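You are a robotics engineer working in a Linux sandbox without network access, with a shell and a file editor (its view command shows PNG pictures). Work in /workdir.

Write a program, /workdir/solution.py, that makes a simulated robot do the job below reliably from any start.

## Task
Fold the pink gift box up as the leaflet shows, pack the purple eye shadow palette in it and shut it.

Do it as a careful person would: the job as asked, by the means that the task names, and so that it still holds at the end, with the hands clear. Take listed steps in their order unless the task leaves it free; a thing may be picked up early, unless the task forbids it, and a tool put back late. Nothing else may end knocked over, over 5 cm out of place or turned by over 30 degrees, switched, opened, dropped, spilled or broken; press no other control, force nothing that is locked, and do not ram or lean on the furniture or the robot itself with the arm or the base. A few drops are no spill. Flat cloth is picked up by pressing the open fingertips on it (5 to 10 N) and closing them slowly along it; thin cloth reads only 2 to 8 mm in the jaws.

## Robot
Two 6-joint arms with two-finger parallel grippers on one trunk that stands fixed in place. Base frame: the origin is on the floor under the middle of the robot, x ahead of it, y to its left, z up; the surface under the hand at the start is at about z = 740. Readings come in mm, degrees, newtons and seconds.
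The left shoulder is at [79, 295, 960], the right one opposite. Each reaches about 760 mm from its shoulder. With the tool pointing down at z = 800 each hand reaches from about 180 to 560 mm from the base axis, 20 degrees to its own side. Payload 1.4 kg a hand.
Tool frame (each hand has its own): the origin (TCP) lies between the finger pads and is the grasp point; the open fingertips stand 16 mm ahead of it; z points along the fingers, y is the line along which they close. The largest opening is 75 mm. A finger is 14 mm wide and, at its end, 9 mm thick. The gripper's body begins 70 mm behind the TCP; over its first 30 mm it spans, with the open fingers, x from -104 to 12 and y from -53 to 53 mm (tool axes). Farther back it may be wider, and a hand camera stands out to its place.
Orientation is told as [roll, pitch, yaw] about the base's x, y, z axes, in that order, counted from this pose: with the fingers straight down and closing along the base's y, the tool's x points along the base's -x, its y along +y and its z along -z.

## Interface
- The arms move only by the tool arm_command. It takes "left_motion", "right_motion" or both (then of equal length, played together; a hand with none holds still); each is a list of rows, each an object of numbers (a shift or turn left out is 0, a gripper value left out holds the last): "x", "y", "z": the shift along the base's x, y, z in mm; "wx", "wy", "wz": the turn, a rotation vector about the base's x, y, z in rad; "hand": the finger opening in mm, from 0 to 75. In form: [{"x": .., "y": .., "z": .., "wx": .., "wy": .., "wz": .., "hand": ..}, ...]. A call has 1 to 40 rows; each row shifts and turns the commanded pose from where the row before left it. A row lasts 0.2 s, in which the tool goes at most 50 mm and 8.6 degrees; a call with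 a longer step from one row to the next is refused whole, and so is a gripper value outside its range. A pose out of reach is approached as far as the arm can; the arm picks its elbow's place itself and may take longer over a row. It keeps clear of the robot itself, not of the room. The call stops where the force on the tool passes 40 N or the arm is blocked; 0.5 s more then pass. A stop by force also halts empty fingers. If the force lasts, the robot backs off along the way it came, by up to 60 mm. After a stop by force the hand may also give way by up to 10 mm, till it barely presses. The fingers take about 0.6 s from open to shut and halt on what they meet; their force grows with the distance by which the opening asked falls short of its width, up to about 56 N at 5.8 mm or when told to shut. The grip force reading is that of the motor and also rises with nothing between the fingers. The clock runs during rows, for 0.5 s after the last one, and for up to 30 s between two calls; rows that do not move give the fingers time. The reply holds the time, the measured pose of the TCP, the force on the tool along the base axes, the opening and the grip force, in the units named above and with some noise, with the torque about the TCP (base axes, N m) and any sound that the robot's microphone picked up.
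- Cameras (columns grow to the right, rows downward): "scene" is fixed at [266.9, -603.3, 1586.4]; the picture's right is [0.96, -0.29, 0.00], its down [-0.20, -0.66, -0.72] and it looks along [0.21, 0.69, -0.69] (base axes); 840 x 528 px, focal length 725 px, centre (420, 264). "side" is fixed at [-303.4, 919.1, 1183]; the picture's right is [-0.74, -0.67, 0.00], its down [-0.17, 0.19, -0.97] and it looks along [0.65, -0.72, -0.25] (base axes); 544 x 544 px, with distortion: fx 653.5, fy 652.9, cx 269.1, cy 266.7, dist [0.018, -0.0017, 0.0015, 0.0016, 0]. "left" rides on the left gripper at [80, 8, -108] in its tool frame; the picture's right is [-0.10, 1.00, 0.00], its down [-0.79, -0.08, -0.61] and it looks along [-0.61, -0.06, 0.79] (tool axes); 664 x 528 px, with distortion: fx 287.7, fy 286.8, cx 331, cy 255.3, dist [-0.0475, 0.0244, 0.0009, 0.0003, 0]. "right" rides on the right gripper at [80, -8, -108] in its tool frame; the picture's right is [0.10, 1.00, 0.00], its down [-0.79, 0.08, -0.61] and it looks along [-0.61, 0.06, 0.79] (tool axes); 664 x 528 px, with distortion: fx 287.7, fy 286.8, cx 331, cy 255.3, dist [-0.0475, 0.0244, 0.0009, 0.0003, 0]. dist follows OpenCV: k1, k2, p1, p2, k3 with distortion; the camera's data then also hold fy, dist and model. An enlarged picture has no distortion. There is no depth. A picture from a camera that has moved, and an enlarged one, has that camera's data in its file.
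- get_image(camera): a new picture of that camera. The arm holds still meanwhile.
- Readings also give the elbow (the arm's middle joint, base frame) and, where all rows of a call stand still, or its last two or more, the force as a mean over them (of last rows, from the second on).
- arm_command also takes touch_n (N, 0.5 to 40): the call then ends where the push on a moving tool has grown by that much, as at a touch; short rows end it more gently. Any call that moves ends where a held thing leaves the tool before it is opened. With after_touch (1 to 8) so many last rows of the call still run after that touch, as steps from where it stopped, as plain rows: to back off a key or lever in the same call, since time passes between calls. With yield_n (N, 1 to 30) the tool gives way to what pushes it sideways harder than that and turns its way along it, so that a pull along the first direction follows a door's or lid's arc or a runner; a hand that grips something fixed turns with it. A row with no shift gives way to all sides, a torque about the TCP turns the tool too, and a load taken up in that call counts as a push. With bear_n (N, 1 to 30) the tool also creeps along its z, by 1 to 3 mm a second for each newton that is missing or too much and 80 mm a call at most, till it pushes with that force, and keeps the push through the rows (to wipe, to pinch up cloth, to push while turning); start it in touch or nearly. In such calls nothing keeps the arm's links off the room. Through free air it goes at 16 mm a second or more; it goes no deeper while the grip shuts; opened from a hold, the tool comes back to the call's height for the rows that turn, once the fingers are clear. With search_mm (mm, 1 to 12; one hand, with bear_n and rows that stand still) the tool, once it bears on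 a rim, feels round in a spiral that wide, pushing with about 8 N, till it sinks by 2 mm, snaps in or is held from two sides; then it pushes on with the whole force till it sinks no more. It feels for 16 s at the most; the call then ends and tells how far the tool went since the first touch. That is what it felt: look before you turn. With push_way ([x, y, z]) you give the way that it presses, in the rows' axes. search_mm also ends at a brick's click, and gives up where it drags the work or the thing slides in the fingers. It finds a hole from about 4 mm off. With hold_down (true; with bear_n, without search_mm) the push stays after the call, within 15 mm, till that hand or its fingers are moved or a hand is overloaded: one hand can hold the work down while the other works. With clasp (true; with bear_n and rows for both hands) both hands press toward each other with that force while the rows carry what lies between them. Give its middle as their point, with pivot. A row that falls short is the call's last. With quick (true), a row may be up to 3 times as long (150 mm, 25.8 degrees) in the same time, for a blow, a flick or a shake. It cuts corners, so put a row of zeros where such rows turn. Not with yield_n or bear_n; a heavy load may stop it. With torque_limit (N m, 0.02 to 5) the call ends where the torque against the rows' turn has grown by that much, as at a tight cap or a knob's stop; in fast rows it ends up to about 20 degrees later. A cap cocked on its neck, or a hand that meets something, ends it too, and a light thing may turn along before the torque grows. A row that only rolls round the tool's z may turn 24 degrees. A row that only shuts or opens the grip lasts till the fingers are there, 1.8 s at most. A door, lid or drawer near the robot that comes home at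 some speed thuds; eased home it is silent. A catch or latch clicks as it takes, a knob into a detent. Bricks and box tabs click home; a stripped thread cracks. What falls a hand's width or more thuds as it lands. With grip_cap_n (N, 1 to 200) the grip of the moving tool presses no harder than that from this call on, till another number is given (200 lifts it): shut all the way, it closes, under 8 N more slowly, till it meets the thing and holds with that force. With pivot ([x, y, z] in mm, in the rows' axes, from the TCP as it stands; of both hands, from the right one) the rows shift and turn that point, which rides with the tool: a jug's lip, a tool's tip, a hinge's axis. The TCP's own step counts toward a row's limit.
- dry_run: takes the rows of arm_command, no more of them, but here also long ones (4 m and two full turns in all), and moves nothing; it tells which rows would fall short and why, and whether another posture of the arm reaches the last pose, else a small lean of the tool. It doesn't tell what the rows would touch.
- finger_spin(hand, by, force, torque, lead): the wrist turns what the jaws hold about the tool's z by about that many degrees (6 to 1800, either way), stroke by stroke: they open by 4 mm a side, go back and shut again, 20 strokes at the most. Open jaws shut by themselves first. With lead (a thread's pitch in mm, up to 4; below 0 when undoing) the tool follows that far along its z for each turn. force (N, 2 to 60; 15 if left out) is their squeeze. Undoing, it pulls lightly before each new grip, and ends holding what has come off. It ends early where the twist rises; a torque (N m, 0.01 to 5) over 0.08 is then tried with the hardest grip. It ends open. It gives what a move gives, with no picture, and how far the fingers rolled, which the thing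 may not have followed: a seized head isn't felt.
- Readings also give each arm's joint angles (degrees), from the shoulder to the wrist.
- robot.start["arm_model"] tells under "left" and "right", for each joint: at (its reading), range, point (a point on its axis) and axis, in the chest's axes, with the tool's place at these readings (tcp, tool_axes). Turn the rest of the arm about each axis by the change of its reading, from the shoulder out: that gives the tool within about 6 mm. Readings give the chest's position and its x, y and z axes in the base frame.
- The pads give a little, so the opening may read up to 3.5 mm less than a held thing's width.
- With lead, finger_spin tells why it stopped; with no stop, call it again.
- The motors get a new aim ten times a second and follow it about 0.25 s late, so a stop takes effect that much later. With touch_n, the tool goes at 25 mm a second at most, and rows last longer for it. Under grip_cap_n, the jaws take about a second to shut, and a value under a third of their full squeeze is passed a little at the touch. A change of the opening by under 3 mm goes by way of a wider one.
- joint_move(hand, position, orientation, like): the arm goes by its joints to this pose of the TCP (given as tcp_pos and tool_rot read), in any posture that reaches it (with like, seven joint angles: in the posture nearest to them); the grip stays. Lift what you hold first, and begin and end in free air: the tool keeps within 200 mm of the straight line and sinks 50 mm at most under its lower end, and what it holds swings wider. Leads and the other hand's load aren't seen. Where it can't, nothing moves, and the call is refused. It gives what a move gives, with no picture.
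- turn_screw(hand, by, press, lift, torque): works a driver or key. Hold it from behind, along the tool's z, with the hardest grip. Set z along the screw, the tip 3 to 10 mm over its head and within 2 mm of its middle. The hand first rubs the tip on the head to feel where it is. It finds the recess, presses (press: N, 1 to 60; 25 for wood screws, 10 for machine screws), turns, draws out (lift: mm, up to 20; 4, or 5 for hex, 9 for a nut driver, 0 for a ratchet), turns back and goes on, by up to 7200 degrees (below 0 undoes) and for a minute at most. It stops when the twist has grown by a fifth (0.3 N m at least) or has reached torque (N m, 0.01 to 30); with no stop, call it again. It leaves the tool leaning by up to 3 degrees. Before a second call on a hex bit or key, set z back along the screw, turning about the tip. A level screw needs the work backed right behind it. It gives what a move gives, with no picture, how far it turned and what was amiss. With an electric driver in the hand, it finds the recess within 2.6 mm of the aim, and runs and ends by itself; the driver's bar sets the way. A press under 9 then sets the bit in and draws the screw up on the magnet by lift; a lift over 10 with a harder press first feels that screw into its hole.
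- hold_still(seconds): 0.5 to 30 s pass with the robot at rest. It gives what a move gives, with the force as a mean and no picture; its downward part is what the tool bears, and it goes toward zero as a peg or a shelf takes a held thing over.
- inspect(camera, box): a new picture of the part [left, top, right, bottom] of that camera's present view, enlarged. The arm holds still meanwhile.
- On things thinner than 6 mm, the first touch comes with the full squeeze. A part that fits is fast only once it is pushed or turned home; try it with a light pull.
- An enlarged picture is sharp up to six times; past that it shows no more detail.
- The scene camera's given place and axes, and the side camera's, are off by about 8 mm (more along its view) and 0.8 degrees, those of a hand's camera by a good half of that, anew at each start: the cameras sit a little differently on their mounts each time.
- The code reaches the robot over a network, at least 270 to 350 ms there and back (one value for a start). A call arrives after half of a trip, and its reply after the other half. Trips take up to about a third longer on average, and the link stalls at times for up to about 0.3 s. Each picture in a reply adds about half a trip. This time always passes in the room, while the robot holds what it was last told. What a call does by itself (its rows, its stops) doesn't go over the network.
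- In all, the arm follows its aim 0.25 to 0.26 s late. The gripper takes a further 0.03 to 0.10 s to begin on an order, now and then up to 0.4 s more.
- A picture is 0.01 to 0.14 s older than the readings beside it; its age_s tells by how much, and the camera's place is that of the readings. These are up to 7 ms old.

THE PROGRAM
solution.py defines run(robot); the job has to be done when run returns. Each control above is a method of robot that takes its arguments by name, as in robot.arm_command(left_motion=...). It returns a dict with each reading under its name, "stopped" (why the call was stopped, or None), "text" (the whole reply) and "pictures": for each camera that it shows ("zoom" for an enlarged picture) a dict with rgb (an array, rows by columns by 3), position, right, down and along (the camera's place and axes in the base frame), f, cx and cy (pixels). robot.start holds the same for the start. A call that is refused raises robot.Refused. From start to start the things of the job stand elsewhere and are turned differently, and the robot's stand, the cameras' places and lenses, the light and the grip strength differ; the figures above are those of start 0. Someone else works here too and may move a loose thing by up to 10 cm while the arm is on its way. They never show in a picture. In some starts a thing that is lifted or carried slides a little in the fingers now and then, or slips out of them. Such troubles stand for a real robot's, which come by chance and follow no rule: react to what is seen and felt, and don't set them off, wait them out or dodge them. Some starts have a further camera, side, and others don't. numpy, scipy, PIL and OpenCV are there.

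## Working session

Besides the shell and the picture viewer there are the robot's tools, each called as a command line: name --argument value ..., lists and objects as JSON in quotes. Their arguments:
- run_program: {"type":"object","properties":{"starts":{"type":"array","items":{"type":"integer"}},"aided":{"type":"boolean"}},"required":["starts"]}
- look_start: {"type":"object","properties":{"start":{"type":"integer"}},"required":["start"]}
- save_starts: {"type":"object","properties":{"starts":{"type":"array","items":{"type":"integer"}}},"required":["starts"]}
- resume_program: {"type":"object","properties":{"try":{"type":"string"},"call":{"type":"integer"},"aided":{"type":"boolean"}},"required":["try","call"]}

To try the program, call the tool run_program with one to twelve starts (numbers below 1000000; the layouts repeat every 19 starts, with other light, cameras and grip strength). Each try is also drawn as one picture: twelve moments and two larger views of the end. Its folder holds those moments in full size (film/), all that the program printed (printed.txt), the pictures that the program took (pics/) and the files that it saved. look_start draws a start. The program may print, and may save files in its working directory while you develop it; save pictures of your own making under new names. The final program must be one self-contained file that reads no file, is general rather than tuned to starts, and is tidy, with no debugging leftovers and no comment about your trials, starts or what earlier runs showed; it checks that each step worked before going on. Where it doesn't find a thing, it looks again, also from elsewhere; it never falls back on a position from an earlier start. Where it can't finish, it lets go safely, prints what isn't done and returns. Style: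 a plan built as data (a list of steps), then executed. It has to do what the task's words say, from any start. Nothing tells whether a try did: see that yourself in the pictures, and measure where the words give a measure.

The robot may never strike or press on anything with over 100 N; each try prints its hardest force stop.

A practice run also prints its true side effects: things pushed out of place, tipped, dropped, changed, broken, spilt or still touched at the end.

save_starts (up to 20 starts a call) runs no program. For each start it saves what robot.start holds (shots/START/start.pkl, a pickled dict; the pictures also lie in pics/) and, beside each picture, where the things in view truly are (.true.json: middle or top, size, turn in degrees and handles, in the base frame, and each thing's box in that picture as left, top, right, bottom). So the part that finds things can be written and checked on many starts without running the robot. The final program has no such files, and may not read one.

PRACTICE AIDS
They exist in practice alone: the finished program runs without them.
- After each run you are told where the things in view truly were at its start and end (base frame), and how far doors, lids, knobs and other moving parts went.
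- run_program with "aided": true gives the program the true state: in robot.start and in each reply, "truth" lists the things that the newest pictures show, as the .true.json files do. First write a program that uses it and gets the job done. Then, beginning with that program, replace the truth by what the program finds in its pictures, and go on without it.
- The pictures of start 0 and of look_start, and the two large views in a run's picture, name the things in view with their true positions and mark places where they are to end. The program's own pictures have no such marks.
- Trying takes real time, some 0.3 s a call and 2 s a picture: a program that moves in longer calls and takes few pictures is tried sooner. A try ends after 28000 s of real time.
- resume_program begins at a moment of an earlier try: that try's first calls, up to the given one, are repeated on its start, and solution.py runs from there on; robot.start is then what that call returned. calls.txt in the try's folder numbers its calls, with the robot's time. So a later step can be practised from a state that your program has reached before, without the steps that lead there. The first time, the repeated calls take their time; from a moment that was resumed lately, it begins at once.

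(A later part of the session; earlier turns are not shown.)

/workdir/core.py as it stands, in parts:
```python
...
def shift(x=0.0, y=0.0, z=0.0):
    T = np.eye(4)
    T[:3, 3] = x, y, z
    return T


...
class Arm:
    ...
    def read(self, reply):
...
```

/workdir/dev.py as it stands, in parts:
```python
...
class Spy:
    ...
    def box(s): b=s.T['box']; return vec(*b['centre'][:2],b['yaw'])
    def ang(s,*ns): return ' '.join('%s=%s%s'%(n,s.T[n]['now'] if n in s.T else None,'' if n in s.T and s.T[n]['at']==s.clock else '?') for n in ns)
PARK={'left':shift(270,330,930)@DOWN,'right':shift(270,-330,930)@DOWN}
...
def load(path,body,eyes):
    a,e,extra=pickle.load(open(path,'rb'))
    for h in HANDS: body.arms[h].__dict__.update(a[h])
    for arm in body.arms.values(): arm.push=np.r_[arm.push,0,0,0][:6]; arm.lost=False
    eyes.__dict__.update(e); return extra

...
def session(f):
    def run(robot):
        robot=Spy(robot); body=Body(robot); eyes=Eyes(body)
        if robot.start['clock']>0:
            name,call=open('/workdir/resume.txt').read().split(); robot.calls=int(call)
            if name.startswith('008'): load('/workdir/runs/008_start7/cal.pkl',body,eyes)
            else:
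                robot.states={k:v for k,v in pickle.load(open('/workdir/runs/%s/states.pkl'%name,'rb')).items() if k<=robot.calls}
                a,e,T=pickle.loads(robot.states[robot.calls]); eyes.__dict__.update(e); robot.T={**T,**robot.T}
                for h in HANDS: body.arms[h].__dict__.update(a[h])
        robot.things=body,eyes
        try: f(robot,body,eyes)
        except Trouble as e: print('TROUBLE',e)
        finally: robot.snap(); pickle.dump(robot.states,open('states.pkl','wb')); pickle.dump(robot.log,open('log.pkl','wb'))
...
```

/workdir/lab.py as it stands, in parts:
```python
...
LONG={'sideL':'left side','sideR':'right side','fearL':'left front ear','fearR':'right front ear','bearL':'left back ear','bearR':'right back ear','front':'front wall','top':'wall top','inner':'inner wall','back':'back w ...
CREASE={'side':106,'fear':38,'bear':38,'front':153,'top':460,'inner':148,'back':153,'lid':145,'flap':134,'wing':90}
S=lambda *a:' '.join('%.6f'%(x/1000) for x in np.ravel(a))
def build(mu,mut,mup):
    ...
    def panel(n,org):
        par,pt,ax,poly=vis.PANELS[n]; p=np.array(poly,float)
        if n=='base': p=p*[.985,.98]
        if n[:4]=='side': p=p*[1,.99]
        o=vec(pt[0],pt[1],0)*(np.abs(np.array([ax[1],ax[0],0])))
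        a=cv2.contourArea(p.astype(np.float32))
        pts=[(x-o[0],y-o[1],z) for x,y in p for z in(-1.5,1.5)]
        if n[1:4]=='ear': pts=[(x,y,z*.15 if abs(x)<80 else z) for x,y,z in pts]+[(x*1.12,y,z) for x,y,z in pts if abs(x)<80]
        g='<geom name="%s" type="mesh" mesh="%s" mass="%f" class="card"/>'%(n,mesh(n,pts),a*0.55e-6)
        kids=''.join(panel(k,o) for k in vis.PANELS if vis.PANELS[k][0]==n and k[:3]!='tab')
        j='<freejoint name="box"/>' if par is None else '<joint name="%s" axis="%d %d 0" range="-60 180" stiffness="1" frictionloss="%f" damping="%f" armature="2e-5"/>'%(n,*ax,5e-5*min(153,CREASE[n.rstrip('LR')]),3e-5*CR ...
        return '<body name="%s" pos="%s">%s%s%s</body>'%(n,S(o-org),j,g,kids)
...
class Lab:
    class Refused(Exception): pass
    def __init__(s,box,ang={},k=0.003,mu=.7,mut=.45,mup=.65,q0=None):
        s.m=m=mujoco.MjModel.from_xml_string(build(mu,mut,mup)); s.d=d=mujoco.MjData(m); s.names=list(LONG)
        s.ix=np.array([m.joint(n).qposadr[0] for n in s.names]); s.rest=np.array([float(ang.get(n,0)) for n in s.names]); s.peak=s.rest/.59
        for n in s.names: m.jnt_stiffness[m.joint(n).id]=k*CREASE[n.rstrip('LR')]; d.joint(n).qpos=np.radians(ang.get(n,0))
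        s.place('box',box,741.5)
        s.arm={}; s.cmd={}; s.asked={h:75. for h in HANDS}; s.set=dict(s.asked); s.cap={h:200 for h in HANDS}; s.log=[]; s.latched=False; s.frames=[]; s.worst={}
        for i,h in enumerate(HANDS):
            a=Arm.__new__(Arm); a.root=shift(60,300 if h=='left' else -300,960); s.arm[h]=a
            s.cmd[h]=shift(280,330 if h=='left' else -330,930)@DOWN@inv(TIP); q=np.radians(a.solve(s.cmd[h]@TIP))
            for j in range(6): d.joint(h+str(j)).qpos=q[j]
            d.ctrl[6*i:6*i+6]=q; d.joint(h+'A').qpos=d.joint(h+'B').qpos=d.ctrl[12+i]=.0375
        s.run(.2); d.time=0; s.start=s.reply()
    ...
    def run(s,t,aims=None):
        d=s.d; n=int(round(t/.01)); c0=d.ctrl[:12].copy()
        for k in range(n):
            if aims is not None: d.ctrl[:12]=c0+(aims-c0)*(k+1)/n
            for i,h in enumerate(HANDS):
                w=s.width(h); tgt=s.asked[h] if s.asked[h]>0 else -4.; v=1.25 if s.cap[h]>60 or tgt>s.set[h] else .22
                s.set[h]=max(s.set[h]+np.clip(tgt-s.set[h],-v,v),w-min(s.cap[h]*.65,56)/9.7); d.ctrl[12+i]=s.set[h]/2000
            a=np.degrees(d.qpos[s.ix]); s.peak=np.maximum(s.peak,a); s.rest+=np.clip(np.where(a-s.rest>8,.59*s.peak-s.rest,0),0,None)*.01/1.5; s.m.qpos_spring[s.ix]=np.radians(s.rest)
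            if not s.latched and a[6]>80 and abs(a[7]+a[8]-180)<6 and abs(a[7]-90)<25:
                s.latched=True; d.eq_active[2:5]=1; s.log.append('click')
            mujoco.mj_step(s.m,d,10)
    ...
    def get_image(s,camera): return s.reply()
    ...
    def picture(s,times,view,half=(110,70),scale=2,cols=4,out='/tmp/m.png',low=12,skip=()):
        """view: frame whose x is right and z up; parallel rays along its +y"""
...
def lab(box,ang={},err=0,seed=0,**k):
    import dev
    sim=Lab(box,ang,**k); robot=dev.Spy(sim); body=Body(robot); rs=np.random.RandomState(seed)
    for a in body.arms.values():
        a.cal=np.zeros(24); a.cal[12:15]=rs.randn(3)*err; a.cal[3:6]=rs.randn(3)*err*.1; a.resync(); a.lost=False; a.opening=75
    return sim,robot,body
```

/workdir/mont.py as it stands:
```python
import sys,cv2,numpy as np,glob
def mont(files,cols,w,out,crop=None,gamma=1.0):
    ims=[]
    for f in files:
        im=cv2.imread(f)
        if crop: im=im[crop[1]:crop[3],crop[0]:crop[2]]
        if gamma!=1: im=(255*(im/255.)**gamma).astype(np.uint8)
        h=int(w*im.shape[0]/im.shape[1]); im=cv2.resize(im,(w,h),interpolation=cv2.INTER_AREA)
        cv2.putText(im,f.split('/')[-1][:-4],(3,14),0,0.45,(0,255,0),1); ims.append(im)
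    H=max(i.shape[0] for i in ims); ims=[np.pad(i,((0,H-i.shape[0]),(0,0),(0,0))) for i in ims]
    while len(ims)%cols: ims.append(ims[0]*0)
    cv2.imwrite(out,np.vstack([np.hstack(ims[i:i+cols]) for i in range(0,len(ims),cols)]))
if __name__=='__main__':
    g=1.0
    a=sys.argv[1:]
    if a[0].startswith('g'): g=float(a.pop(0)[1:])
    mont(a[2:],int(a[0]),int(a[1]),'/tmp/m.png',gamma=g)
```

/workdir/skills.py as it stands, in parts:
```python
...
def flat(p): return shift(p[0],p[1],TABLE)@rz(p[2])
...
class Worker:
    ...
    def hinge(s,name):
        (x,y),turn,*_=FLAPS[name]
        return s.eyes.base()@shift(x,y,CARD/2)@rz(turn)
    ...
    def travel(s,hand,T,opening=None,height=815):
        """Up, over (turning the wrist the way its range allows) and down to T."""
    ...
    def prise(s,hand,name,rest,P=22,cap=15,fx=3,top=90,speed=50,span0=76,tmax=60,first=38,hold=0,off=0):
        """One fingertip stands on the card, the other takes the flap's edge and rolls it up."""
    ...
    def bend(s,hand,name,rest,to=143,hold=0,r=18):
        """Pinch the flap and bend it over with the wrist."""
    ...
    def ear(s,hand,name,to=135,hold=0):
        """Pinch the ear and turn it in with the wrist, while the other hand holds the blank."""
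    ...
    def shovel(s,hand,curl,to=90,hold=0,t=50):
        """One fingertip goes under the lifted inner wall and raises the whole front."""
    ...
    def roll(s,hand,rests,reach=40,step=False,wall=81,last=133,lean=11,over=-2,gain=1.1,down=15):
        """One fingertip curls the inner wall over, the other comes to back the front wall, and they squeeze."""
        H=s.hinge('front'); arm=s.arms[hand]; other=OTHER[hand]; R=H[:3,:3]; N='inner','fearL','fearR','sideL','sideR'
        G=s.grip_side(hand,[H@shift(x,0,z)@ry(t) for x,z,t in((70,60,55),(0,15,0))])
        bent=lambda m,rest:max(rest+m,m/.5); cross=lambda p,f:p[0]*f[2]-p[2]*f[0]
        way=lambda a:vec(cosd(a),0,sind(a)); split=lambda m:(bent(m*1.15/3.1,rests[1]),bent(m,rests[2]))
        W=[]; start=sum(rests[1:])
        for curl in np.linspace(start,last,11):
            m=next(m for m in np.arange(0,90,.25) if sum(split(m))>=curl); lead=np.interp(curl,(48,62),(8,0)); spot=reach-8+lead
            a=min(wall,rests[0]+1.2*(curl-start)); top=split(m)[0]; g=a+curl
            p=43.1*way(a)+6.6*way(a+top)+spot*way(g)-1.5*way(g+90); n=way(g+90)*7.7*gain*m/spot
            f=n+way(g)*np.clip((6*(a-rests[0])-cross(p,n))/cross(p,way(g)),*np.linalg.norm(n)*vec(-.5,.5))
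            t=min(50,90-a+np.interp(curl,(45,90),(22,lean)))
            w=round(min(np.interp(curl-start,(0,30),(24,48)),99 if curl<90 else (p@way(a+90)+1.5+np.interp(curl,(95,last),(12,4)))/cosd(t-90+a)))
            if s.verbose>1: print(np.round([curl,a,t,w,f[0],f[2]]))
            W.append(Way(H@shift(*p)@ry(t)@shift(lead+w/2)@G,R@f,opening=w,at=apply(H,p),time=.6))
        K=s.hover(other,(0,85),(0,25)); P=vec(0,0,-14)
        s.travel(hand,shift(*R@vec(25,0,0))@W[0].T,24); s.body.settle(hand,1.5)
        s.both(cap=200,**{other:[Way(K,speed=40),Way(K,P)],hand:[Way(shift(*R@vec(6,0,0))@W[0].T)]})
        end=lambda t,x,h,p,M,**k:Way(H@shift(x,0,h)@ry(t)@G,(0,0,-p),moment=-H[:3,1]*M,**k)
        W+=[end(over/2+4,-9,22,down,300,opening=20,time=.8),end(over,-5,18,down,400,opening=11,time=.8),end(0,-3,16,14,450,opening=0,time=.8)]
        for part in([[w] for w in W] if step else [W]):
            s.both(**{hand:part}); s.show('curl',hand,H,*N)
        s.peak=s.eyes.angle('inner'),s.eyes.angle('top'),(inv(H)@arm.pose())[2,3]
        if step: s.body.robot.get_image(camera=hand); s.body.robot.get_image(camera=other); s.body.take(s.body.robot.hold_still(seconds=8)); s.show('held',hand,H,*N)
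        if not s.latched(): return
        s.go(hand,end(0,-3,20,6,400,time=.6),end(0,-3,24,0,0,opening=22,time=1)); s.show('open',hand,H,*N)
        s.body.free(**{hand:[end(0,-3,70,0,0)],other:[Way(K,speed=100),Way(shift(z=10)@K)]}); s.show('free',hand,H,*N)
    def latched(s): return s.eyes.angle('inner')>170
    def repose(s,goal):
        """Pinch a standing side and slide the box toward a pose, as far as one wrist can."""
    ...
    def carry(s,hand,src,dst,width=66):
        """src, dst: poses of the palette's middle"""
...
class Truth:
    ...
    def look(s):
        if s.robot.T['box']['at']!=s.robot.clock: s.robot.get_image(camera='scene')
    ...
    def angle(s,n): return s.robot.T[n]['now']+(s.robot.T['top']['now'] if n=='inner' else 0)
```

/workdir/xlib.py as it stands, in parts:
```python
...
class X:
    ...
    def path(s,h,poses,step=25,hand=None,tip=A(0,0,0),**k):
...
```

```bash
cd /workdir && echo "018_start7 73" > resume.txt && cat > solution.py <<'E'
import sys; sys.path.insert(0,'/workdir')
from dev import *
@session
def run(robot,body,eyes):
  tr=Truth(robot,eyes.off,-3.5); w=Worker(body,tr)
  park=lambda h:w.travel(h,PARK[h]); see=lambda:robot.get_image(camera='scene')
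  see(); w.verbose=0
  for n in('sideL','sideR'): w.bend('left',n,tr.angle(n),to=146,hold=10,r=19)
  park('left'); see(); p=robot.T['pal']; print(robot.ang('sideL','sideR','fearL','fearR','bearL','bearR'))
  w.carry('right',flat(vec(*p['centre'][:2],p['yaw'])+eyes.off)@shift(z=9-3.5),flat((505,-78,115))@shift(z=9-3.5)); park('right')
  for _ in range(3):
    tr.look()
    done=w.repose(vec(340,40,15)); park('left'); park('right')
    if done: break
  see()
  for n in ('fearL','fearR'): tr.look(); w.ear('right',n,hold=6)
  park('left'); park('right'); see(); w.repose(vec(370,108,-13)); park('left'); park('right'); see()
  for n in ('bearL','bearR'): tr.look(); w.ear('left',n,hold=6)
  park('right'); see(); print(robot.calls,robot.box(),robot.ang('sideL','sideR','fearL','fearR','bearL','bearR')); w.verbose=1
  for _ in range(3):
    w.prise('left','inner',max(0,tr.angle('inner')),span0=73,tmax=27,first=32,top=42,hold=4,speed=30); park('left'); see()
    if tr.angle('inner')>11: break
  w.shovel('right',tr.angle('inner'),hold=8); see(); print('SHOVELLED',robot.calls)
  w.roll('right',[max(0,robot.T[n]['now']) for n in('front','top','inner')],step=True)
E
```

```text
(no output)
```

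resume_program --try "018_start7" --call 73 --aided true

```text
start 7: the program ran to its end; ended at 635 s after 143 calls; force stops 0; side effects: none; picture: runs/032_start7/film.png
truly, at the start (base frame, mm): pink gift box middle [373.0, 186.0, 741.0], turned -96.0 degrees; purple eye shadow palette middle [352.0, -36.0, 749.0], turned 166.0 degrees; pink gift box inside top [374.0, 186.0, 743.0], turned -96.0 degrees; pink gift box right front ear middle [283.0, 97.0, 741.0], turned to -0.0 degrees (shut 90.0, open 0.0); pink gift box right side middle [363.0, 88.0, 741.0], turned to -0.0 degrees (shut 90.0, open 0.0); pink gift box left front ear middle [303.0, 292.0, 741.0], turned to -0.0 degrees (shut 90.0, open 0.0); pink gift box front wall middle [295.0, 194.0, 741.0], turned to -0.0 degrees (shut 90.0, open 0.0); pink gift box wall top middle [270.0, 197.0, 741.0], turned to -0.0 degrees (shut 90.0, open 0.0); pink gift box left side middle [383.0, 284.0, 741.0], turned to -0.0 degrees (shut 90.0, open 0.0); pink gift box inner wall middle [246.0, 199.0, 741.0], turned to 0.0 degrees (shut 90.0, open 0.0); pink gift box right back ear middle [440.0, 81.0, 741.0], turned to 0.0 degrees (shut 90.0, open 0.0); pink gift box left back ear middle [460.0, 275.0, 741.0], turned to 0.0 degrees (shut 90.0, open 0.0); pink gift box back wall middle [451.0, 178.0, 741.0], turned to -0.0 degrees (shut 90.0, open 0.0); pink gift box right lid wing middle [517.0, 83.0, 741.0], turned to 0.0 degrees (shut 90.0, open 0.0); pink gift box left lid wing middle [535.0, 257.0, 741.0], turned to 0.0 degrees (shut 90.0, open 0.0); folded lilac t-shirt middle [369.0, -284.0, 769.0], turned -89.0 degrees
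truly, at the end (base frame, mm): pink gift box middle [367.0, 103.0, 742.0], turned -10.0 degrees; purple eye shadow palette middle [514.0, -93.0, 756.0], turned 132.0 degrees; pink gift box inside top [368.0, 105.0, 743.0], turned -10.0 degrees; pink gift box back wall middle [381.0, 181.0, 742.0], turned to -0.0 degrees (shut 90.0, open 0.0); pink gift box inner wall middle [356.0, 40.0, 791.0], turned to 71.1 degrees (shut 90.0, open 0.0); pink gift box wall top middle [353.0, 21.0, 779.0], turned to 32.4 degrees (shut 90.0, open 0.0); pink gift box left back ear middle [324.0, 170.0, 764.0], turned to 77.6 degrees (shut 90.0, open 0.0); pink gift box lid middle [394.0, 252.0, 742.0], turned to 0.4 degrees (shut 90.0, open 0.0); pink gift box right back ear middle [431.0, 152.0, 765.0], turned to 76.5 degrees (shut 90.0, open 0.0); pink gift box front wall middle [355.0, 34.0, 759.0], turned to 51.6 degrees (shut 90.0, open 0.0); pink gift box left front ear middle [308.0, 57.0, 765.0], turned to 84.2 degrees (shut 90.0, open 0.0); pink gift box right front ear middle [408.0, 39.0, 765.0], turned to 83.9 degrees (shut 90.0, open 0.0); pink gift box left lid wing middle [308.0, 270.0, 742.0], turned to 0.1 degrees (shut 90.0, open 0.0); pink gift box left side middle [291.0, 117.0, 763.0], turned to 86.2 degrees (shut 90.0, open 0.0); pink gift box right lid wing middle [480.0, 240.0, 742.0], turned to 0.2 degrees (shut 90.0, open 0.0); pink gift box right side middle [444.0, 90.0, 763.0], turned to 85.9 degrees (shut 90.0, open 0.0)
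truly, parts that move: pink gift box right front ear turns from 90 (shut) to 0 (open) degrees: -0 at the start, -24.6 to 128 on the way, 83.9 at the end; pink gift box right side turns from 90 (shut) to 0 (open) degrees: -0 at the start, -0 to 144.8 on the way, 85.9 at the end; pink gift box left front ear turns from 90 (shut) to 0 (open) degrees: -0 at the start, -19 to 129.6 on the way, 84.2 at the end; pink gift box front wall turns from 90 (shut) to 0 (open) degrees: -0 at the start, -0.2 to 91 on the way, 51.6 at the end; pink gift box wall top turns from 90 (shut) to 0 (open) degrees: -0 at the start, -0.4 to 57.8 on the way, 32.4 at the end; pink gift box left side turns from 90 (shut) to 0 (open) degrees: -0 at the start, -0 to 144.8 on the way, 86.2 at the end; pink gift box inner wall turns from 90 (shut) to 0 (open) degrees: 0 at the start, 0 to 122.3 on the way, 71.1 at the end; pink gift box right back ear turns from 90 (shut) to 0 (open) degrees: 0 at the start, -24.6 to 131.1 on the way, 76.5 at the end
 [-0.  0.  0.] w 75.1 g 0 inner=4.5 top=0.1 front=0.0 [367. 102. -10.]
189 up [-48.   0. 104.] tilt -54 F [-1.  0. -1.] w 54.3 g 0 inner=52.3 fL=86.8 fR=86.7 top=12.2 front=79.0 [367. 104. -10.]
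192 free [75. -0. 74.] tilt -50 F [ 2. -0.  2.] w 54.3 g 0 inner=30.3 fL=76.0 fR=74.6 top=3.7 front=29.0 [368. 104. -10.]
SHOVELLED 193
198 curl [74.  0. 43.] tilt -50 F [0. 0. 0.] w 24.3 g 0 inner=30.3 fL=75.9 fR=74.5 sL=79.2 sR=78.3 top=3.7 front=29.0 
199 curl [54.  1. 54.] tilt -50 F [0. 0. 0.] w 32.4 g 0 inner=31.9 fL=76.4 fR=75.3 sL=78.9 sR=77.7 top=4.7 front=46.3 
200 curl [35.  1. 55.] tilt -50 F [-1. -0. -2.] w 40.2 g 1 inner=44.6 fL=79.0 fR=78.3 sL=77.5 sR=76.3 top=8.4 front=55.5 
201 curl [16.  0. 51.] tilt -43 F [-0. -0. -3.] w 48.5 g 1 inner=55.9 fL=83.1 fR=82.7 sL=77.2 sR=76.1 top=12.0 front=67.7 
202 curl [-2.  0. 50.] tilt -29 F [ 1. -0. -3.] w 48.6 g 2 inner=60.8 fL=88.1 fR=88.0 sL=77.2 sR=76.1 top=13.9 front=84.8 
203 curl [-6.  0. 44.] tilt -22 F [ 1. -0. -6.] w 48.6 g 0 inner=76.8 fL=89.0 fR=89.0 sL=77.2 sR=76.4 top=13.9 front=87.8 
204 curl [-8.  1. 41.] tilt -20 F [ 1. -0. -8.] w 48.5 g 1 inner=81.3 fL=92.4 fR=92.7 sL=77.6 sR=77.7 top=13.8 front=90.8 
205 curl [-9.  1. 40.] tilt -20 F [  1.  -0. -11.] w 48.4 g 1 inner=85.9 fL=92.3 fR=92.5 sL=78.2 sR=78.3 top=13.3 front=91.0 
206 curl [-10.   1.  37.] tilt -20 F [  1.  -0. -12.] w 43.9 g 2 inner=93.3 fL=91.8 fR=91.8 sL=79.1 sR=79.1 top=12.8 front=90.9 
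207 curl [-10.   2.  35.] tilt -21 F [  1.  -0. -15.] w 40.6 g 2 inner=98.7 fL=91.6 fR=91.6 sL=80.1 sR=80.1 top=14.1 front=90.8 
208 curl [-17.   3.  31.] tilt -22 F [  3.  -0. -16.] w 34.4 g 3 inner=104.8 fL=91.4 fR=91.4 sL=81.3 sR=81.3 top=16.4 front=90.7 
209 curl [-14.   1.  28.] tilt -4 F [  2.  -0. -18.] w 23.9 g 43 inner=112.8 fL=89.4 fR=89.4 sL=83.6 sR=83.6 top=27.8 front=89.2 
210 curl [-10.   1.  26.] tilt 1 F [  2.  -0. -19.] w 16.4 g 32 inner=117.4 fL=89.7 fR=89.7 sL=85.8 sR=85.8 top=40.9 front=89.7 
211 curl [-6.  3. 22.] tilt -0 F [  2.  -0. -17.] w 7.5 g 46 inner=122.3 fL=90.0 fR=90.0 sL=87.2 sR=87.2 top=56.8 front=90.7 
214 held [-6.  2. 22.] tilt -0 F [  2.  -0. -17.] w 7.6 g 46 inner=121.4 fL=89.9 fR=89.9 sL=87.6 sR=87.6 top=57.8 front=90.6 [367. 104. -10.]
215 open [-10.   1.  23.] tilt -1 F [1. 0. 1.] w 21.9 g 2 inner=108.1 fL=89.4 fR=89.4 sL=87.5 sR=87.5 top=46.6 front=88.3 [367. 104. -10.]
216 free [-4.  1. 68.] tilt 0 F [-0.  0. -0.] w 21.9 g 0 inner=71.1 fL=84.2 fR=83.9 sL=86.2 sR=85.9 top=32.4 front=51.6 [367. 103. -10.]
```

```bash
cd /workdir && head -16 runs/032_start7/printed.txt | cut -c1-140; python3 mont.py g0.6 2 664 $(ls runs/032_start7/pics/*.png | tail -2); python3 - <<'E'
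import pickle
S=pickle.load(open('runs/032_start7/states.pkl','rb')); last=None
for c in sorted(S):
    if c>73:
        T=pickle.loads(S[c])[2]; o=T['pal']['centre'],T['pal']['yaw']
        if o!=last: print(c,o)
        last=o
print(T['inner'],T['top'])
E
```

```text
sideL=83.1 sideR=84.9 fearL=-7.6 fearR=-11.2 bearL=-7.9 bearR=-11.2
grip 53.3
158 [364.  94. -12.] sideL=86.6 sideR=86.7 fearL=75.6 fearR=74.4 bearL=77.9 bearR=76.9
161 shut [15. -0. -0.] tilt -2 F [ -1.   1. -21.] w 63.3 g 9 inner=0.3 top=0.3 front=-0.0 [364.  92. -12.]
162 roll [13.  1. 12.] tilt 17 F [ -2.   1. -16.] w 60.9 g 10 inner=14.5 top=14.7 front=-0.1 [364.  92. -12.]
163 held [13.  1. 12.] tilt 17 F [ -2.   1. -16.] w 61.0 g 10 inner=14.5 top=14.7 front=-0.1 [364.  92. -12.]
165 free [19. -1. 56.] tilt 0 F [ 0. -0. -0.] w 75.2 g 0 inner=0.0 top=0.2 front=0.0 [364.  96. -11.]
170 shut [15. -2.  0.] tilt -2 F [ -1.   1. -21.] w 63.4 g 12 inner=0.1 top=0.5 front=-0.0 [364.  94. -11.]
171 roll [14. -1. 12.] tilt 18 F [ -2.   1. -17.] w 60.7 g 12 inner=15.1 top=14.8 front=-0.0 [364.  94. -11.]
172 held [14. -1. 12.] tilt 18 F [ -2.   1. -17.] w 60.4 g 10 inner=15.1 top=14.8 front=-0.0 [364.  94. -11.]
174 free [20.  1. 56.] tilt 0 F [ 0. -0. -1.] w 74.4 g 0 inner=2.0 top=0.2 front=-0.0 [366.  99. -11.]
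179 shut [16. -2.  0.] tilt -2 F [ -1.   1. -22.] w 65.1 g 7 inner=1.9 top=0.4 front=-0.0 [365.  96. -11.]
180 roll [14. -1. 12.] tilt 17 F [ -2.   1. -17.] w 61.5 g 11 inner=17.5 top=13.9 front=-0.0 [365.  96. -11.]
181 held [14. -1. 12.] tilt 17 F [ -2.   1. -17.] w 61.2 g 10 inner=17.6 top=13.9 front=-0.0 [365.  96. -11.]
183 free [21. -2. 55.] tilt -0 F [-0.  0.  0.] w 75.1 g 0 inner=4.5 top=0.1 front=0.0 [367. 102. -10.]
189 up [-48.   0. 104.] tilt -54 F [-1.  0. -1.] w 54.3 g 0 inner=52.3 fL=86.8 fR=86.7 top=12.2 front=79.0 [367. 104. -10.]
74 ([352.0, -36.0, 749.0], 166.0)
93 ([351.0, -39.0, 749.0], 166.0)
94 ([506.0, -92.0, 799.0], 114.0)
95 ([505.0, -93.0, 795.0], 114.0)
96 ([507.0, -94.0, 798.0], 114.0)
97 ([506.0, -93.0, 797.0], 114.0)
98 ([511.0, -93.0, 756.0], 130.0)
99 ([514.0, -93.0, 756.0], 132.0)
{'name': 'pink gift box inner wall', 'centre': [356.0, 40.0, 791.0], 'handles': [[358.0, 51.0, 796.0]], 'moves': 'turns', 'axis': [-0.98, 0.17, 0.0], 'pivot': [353.0, 21.0, 782.0], 'now': 71.1, 'shut_open': [90.0, 0.0], 'at': 634.4} {'name': 'pink gift box wall top', 'centre': [353.0, 21.0, 779.0], 'moves': 'turns', 'axis': [-0.98, 0.17, 0.0], 'pivot': [353.0, 21.0, 775.0], 'now': 32.4, 'shut_open': [90.0, 0.0], 'at': 634.4}
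```

View /tmp/m.png

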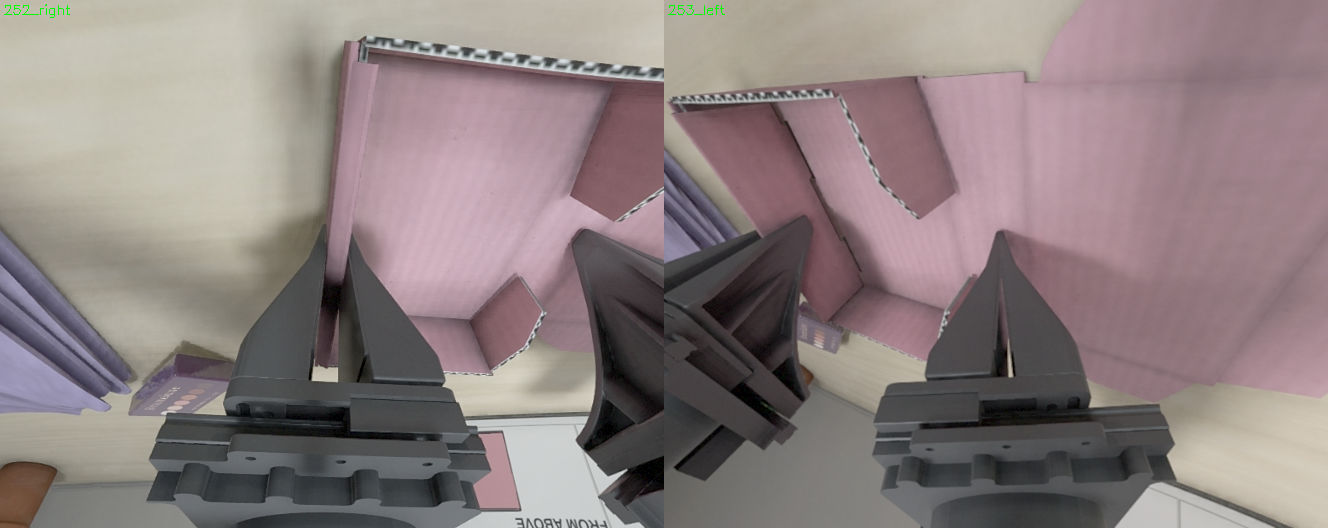

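```bash
cd /workdir
python3 - <<'E'
s=open('lab.py').read()
s=s.replace("'top':460","'top':178")
i=s.index("            a=np.degrees(d.qpos[s.ix])"); j=s.index("            if not s.latched")
s=s[:i]+'''            a=np.degrees(d.qpos[s.ix]); s.peak=P=np.maximum(s.peak,a); over=np.maximum(P-14,0)
            fast=np.maximum(14,.42*P+8*np.minimum(1,over/25)); slow=np.maximum(13,.41*P)
            s.rest=np.maximum(s.rest,a-fast); s.rest+=np.clip(np.where(a-s.rest>9,P-slow-s.rest,0),0,None)*.01/3*(over>0); s.rest=np.minimum(s.rest,a+fast)
            s.m.qpos_spring[s.ix]=np.radians(s.rest); s.m.jnt_stiffness[s.jid]=s.My*(.76+.24*np.exp(-over/12))/np.radians(fast)
'''+s[j:]
s=s.replace("s.peak=s.rest/.59","s.peak=np.where(s.rest>18,s.rest/.59,np.where(s.rest>1,s.rest+13,0)); s.jid=[m.joint(n).id for n in s.names]; s.My=np.array([My*CREASE[n.rstrip('LR')] for n in s.names])")
s=s.replace("k=0.003,mu=.7","k=0.003,My=.002,mu=.7").replace("5e-5*min(153","1e-4*min(153")
s=s.replace("abs(a[7]-90)<25","abs(a[7]-90)<12")
open('lab.py','w').write(s)
s=open('skills.py').read()
s=s.replace("def latched(s): return s.eyes.angle('inner')>170","def latched(s): return s.eyes.angle('inner')>170 and s.eyes.angle('top')>75")
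open('skills.py','w').write(s)
E
cat > /tmp/t4.py <<'E'
import sys; sys.path.insert(0,'/workdir')
from lab import *; from dev import *; from skills import *
ST={'sideR':84,'sideL':84,'fearL':75,'fearR':75,'bearL':76,'bearR':76,'top':0,'inner':30.3,'front':29}
k=eval(sys.argv[1]); ST.update(k.pop('st',{}))
sim,robot,body=lab((368,104,-10),ST,err=0); w=Worker(body,Truth(robot)); H=w.hinge('front')
w.roll('right',[max(0,robot.T[n]['now']) for n in('front','top','inner')],step=True,**k)
t=[f[0] for f in sim.frames if any('rB' in k or 'rA' in k for k in f[3])]
sim.picture(list(np.linspace(t[0],t[-1],12)),H,half=(80,55),scale=2,low=8,skip=('motor','cam','wrist','fore','side','left'))
E
python3 /tmp/t4.py "{}"; python3 /tmp/t4.py "dict(st=dict(top=21,inner=50))"
```

```text
5 curl [79. -1. 42.] tilt -50 F [-1.  0. -1.] w 24.0 g 0 inner=30.3 fL=75.0 fR=75.0 sL=84.2 sR=84.2 top=-0.0 front=28.7 
6 curl [60. -1. 53.] tilt -50 F [-2.  0. -1.] w 32.0 g 0 inner=37.8 fL=76.4 fR=76.4 sL=82.6 sR=82.6 top=2.5 front=39.7 
7 curl [40. -1. 56.] tilt -50 F [-3. -0. -3.] w 40.0 g 0 inner=45.8 fL=79.2 fR=79.2 sL=80.6 sR=80.6 top=5.1 front=53.0 
8 curl [18. -1. 56.] tilt -43 F [-3. -0. -4.] w 48.0 g 0 inner=51.3 fL=83.3 fR=83.3 sL=79.5 sR=79.5 top=6.8 front=69.7 
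9 curl [-2. -1. 55.] tilt -28 F [-1.  0. -5.] w 48.0 g 0 inner=53.5 fL=88.7 fR=88.7 sL=80.1 sR=80.1 top=7.2 front=87.8 
10 curl [-7. -1. 51.] tilt -23 F [-1.  0. -8.] w 48.1 g 1 inner=61.5 fL=91.2 fR=91.2 sL=80.4 sR=80.4 top=8.3 front=90.7 
11 curl [-8. -1. 45.] tilt -21 F [ 0.  0. -9.] w 48.1 g 1 inner=74.6 fL=90.9 fR=90.9 sL=80.5 sR=80.5 top=9.2 front=90.4 
12 curl [-6. -1. 36.] tilt -20 F [  0.   0. -10.] w 48.2 g 2 inner=95.2 fL=89.1 fR=89.1 sL=80.6 sR=80.6 top=9.1 front=88.7 
13 curl [-7. -1. 29.] tilt -20 F [  1.   0. -10.] w 44.2 g 2 inner=109.6 fL=89.4 fR=89.4 sL=82.4 sR=82.4 top=9.0 front=89.4 
14 curl [-8. -1. 27.] tilt -20 F [  2.   0. -12.] w 40.3 g 3 inner=114.9 fL=89.5 fR=89.5 sL=83.2 sR=83.2 top=10.1 front=89.7 
15 curl [-9. -1. 24.] tilt -20 F [  3.   0. -14.] w 34.4 g 3 inner=120.4 fL=89.5 fR=89.5 sL=84.3 sR=84.3 top=11.5 front=89.9 
16 curl [-9. -1. 16.] tilt -3 F [  2.  -0. -13.] w 20.5 g 5 inner=121.4 fL=89.5 fR=89.5 sL=87.2 sR=87.2 top=35.8 front=89.9 
17 curl [-3. -1.  8.] tilt 3 F [  2.  -0. -12.] w 11.8 g 7 inner=121.3 fL=90.0 fR=90.0 sL=88.7 sR=88.7 top=55.5 front=90.7 
18 curl [-2. -1.  8.] tilt 0 F [  2.   0. -12.] w 8.7 g 56 inner=122.5 fL=89.9 fR=89.9 sL=89.5 sR=89.5 top=56.8 front=90.8 
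21 held [-2. -1.  7.] tilt 1 F [  2.   0. -11.] w 8.7 g 56 inner=121.7 fL=90.0 fR=90.0 sL=89.5 sR=89.5 top=57.7 front=90.7 [368. 103. -10.]
5 curl [47. -1. 49.] tilt -50 F [-1.  0. -1.] w 24.0 g 0 inner=52.3 fL=75.0 fR=75.0 sL=84.2 sR=84.2 top=21.9 front=29.9 
6 curl [37. -1. 48.] tilt -50 F [-2.  0. -1.] w 29.0 g 0 inner=57.3 fL=75.6 fR=75.6 sL=83.4 sR=83.4 top=24.2 front=35.2 
7 curl [29. -1. 45.] tilt -49 F [-2.  0. -2.] w 34.0 g 0 inner=62.7 fL=76.5 fR=76.5 sL=82.5 sR=82.5 top=26.6 front=40.0 
8 curl [21. -1. 41.] tilt -49 F [-4. -0. -3.] w 39.0 g 0 inner=69.4 fL=77.4 fR=77.4 sL=81.7 sR=81.7 top=29.7 front=44.7 
9 curl [16. -1. 37.] tilt -41 F [-3. -0. -4.] w 44.0 g 0 inner=76.9 fL=78.6 fR=78.6 sL=81.0 sR=81.0 top=33.1 front=50.1 
10 curl [11. -1. 36.] tilt -34 F [-3. -0. -6.] w 48.0 g 0 inner=79.8 fL=83.3 fR=83.3 sL=85.0 sR=85.0 top=34.5 front=57.6 
11 curl [ 5. -1. 33.] tilt -26 F [-3. -0. -8.] w 48.0 g 0 inner=83.9 fL=86.7 fR=86.7 sL=89.6 sR=89.6 top=37.6 front=64.4 
12 curl [ 3. -1. 36.] tilt -19 F [ -3.  -0. -12.] w 44.0 g 0 inner=84.9 fL=86.8 fR=86.8 sL=89.7 sR=89.7 top=37.1 front=65.4 
13 curl [-1. -1. 35.] tilt -19 F [ -3.  -0. -14.] w 41.1 g 1 inner=85.6 fL=86.9 fR=86.9 sL=89.8 sR=89.8 top=36.6 front=66.8 
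14 curl [-4. -1. 34.] tilt -20 F [ -1.  -0. -16.] w 38.2 g 2 inner=86.5 fL=87.1 fR=87.1 sL=90.0 sR=90.0 top=36.0 front=68.4 
15 curl [-5. -1. 34.] tilt -20 F [ -0.   0. -18.] w 35.8 g 7 inner=89.5 fL=87.2 fR=87.2 sL=90.1 sR=90.1 top=33.4 front=70.0 
16 curl [-8. -0. 32.] tilt -3 F [  0.  -0. -19.] w 22.5 g 25 inner=113.2 fL=94.3 fR=94.3 sL=91.9 sR=91.9 top=23.7 front=87.0 
17 curl [-4. -1. 16.] tilt 2 F [  2.  -0. -15.] w 11.9 g 8 inner=124.6 fL=90.0 fR=90.1 sL=91.6 sR=91.6 top=49.9 front=90.8 
18 curl [-4. -0. 15.] tilt 0 F [  2.   0. -14.] w 8.6 g 56 inner=124.2 fL=90.0 fR=90.0 sL=91.7 sR=91.7 top=54.9 front=90.8 
21 held [-4. -0. 14.] tilt 0 F [  2.   0. -13.] w 8.6 g 55 inner=123.1 fL=90.0 fR=89.9 sL=91.7 sR=91.7 top=56.0 front=90.8 [368. 105. -10.]
```

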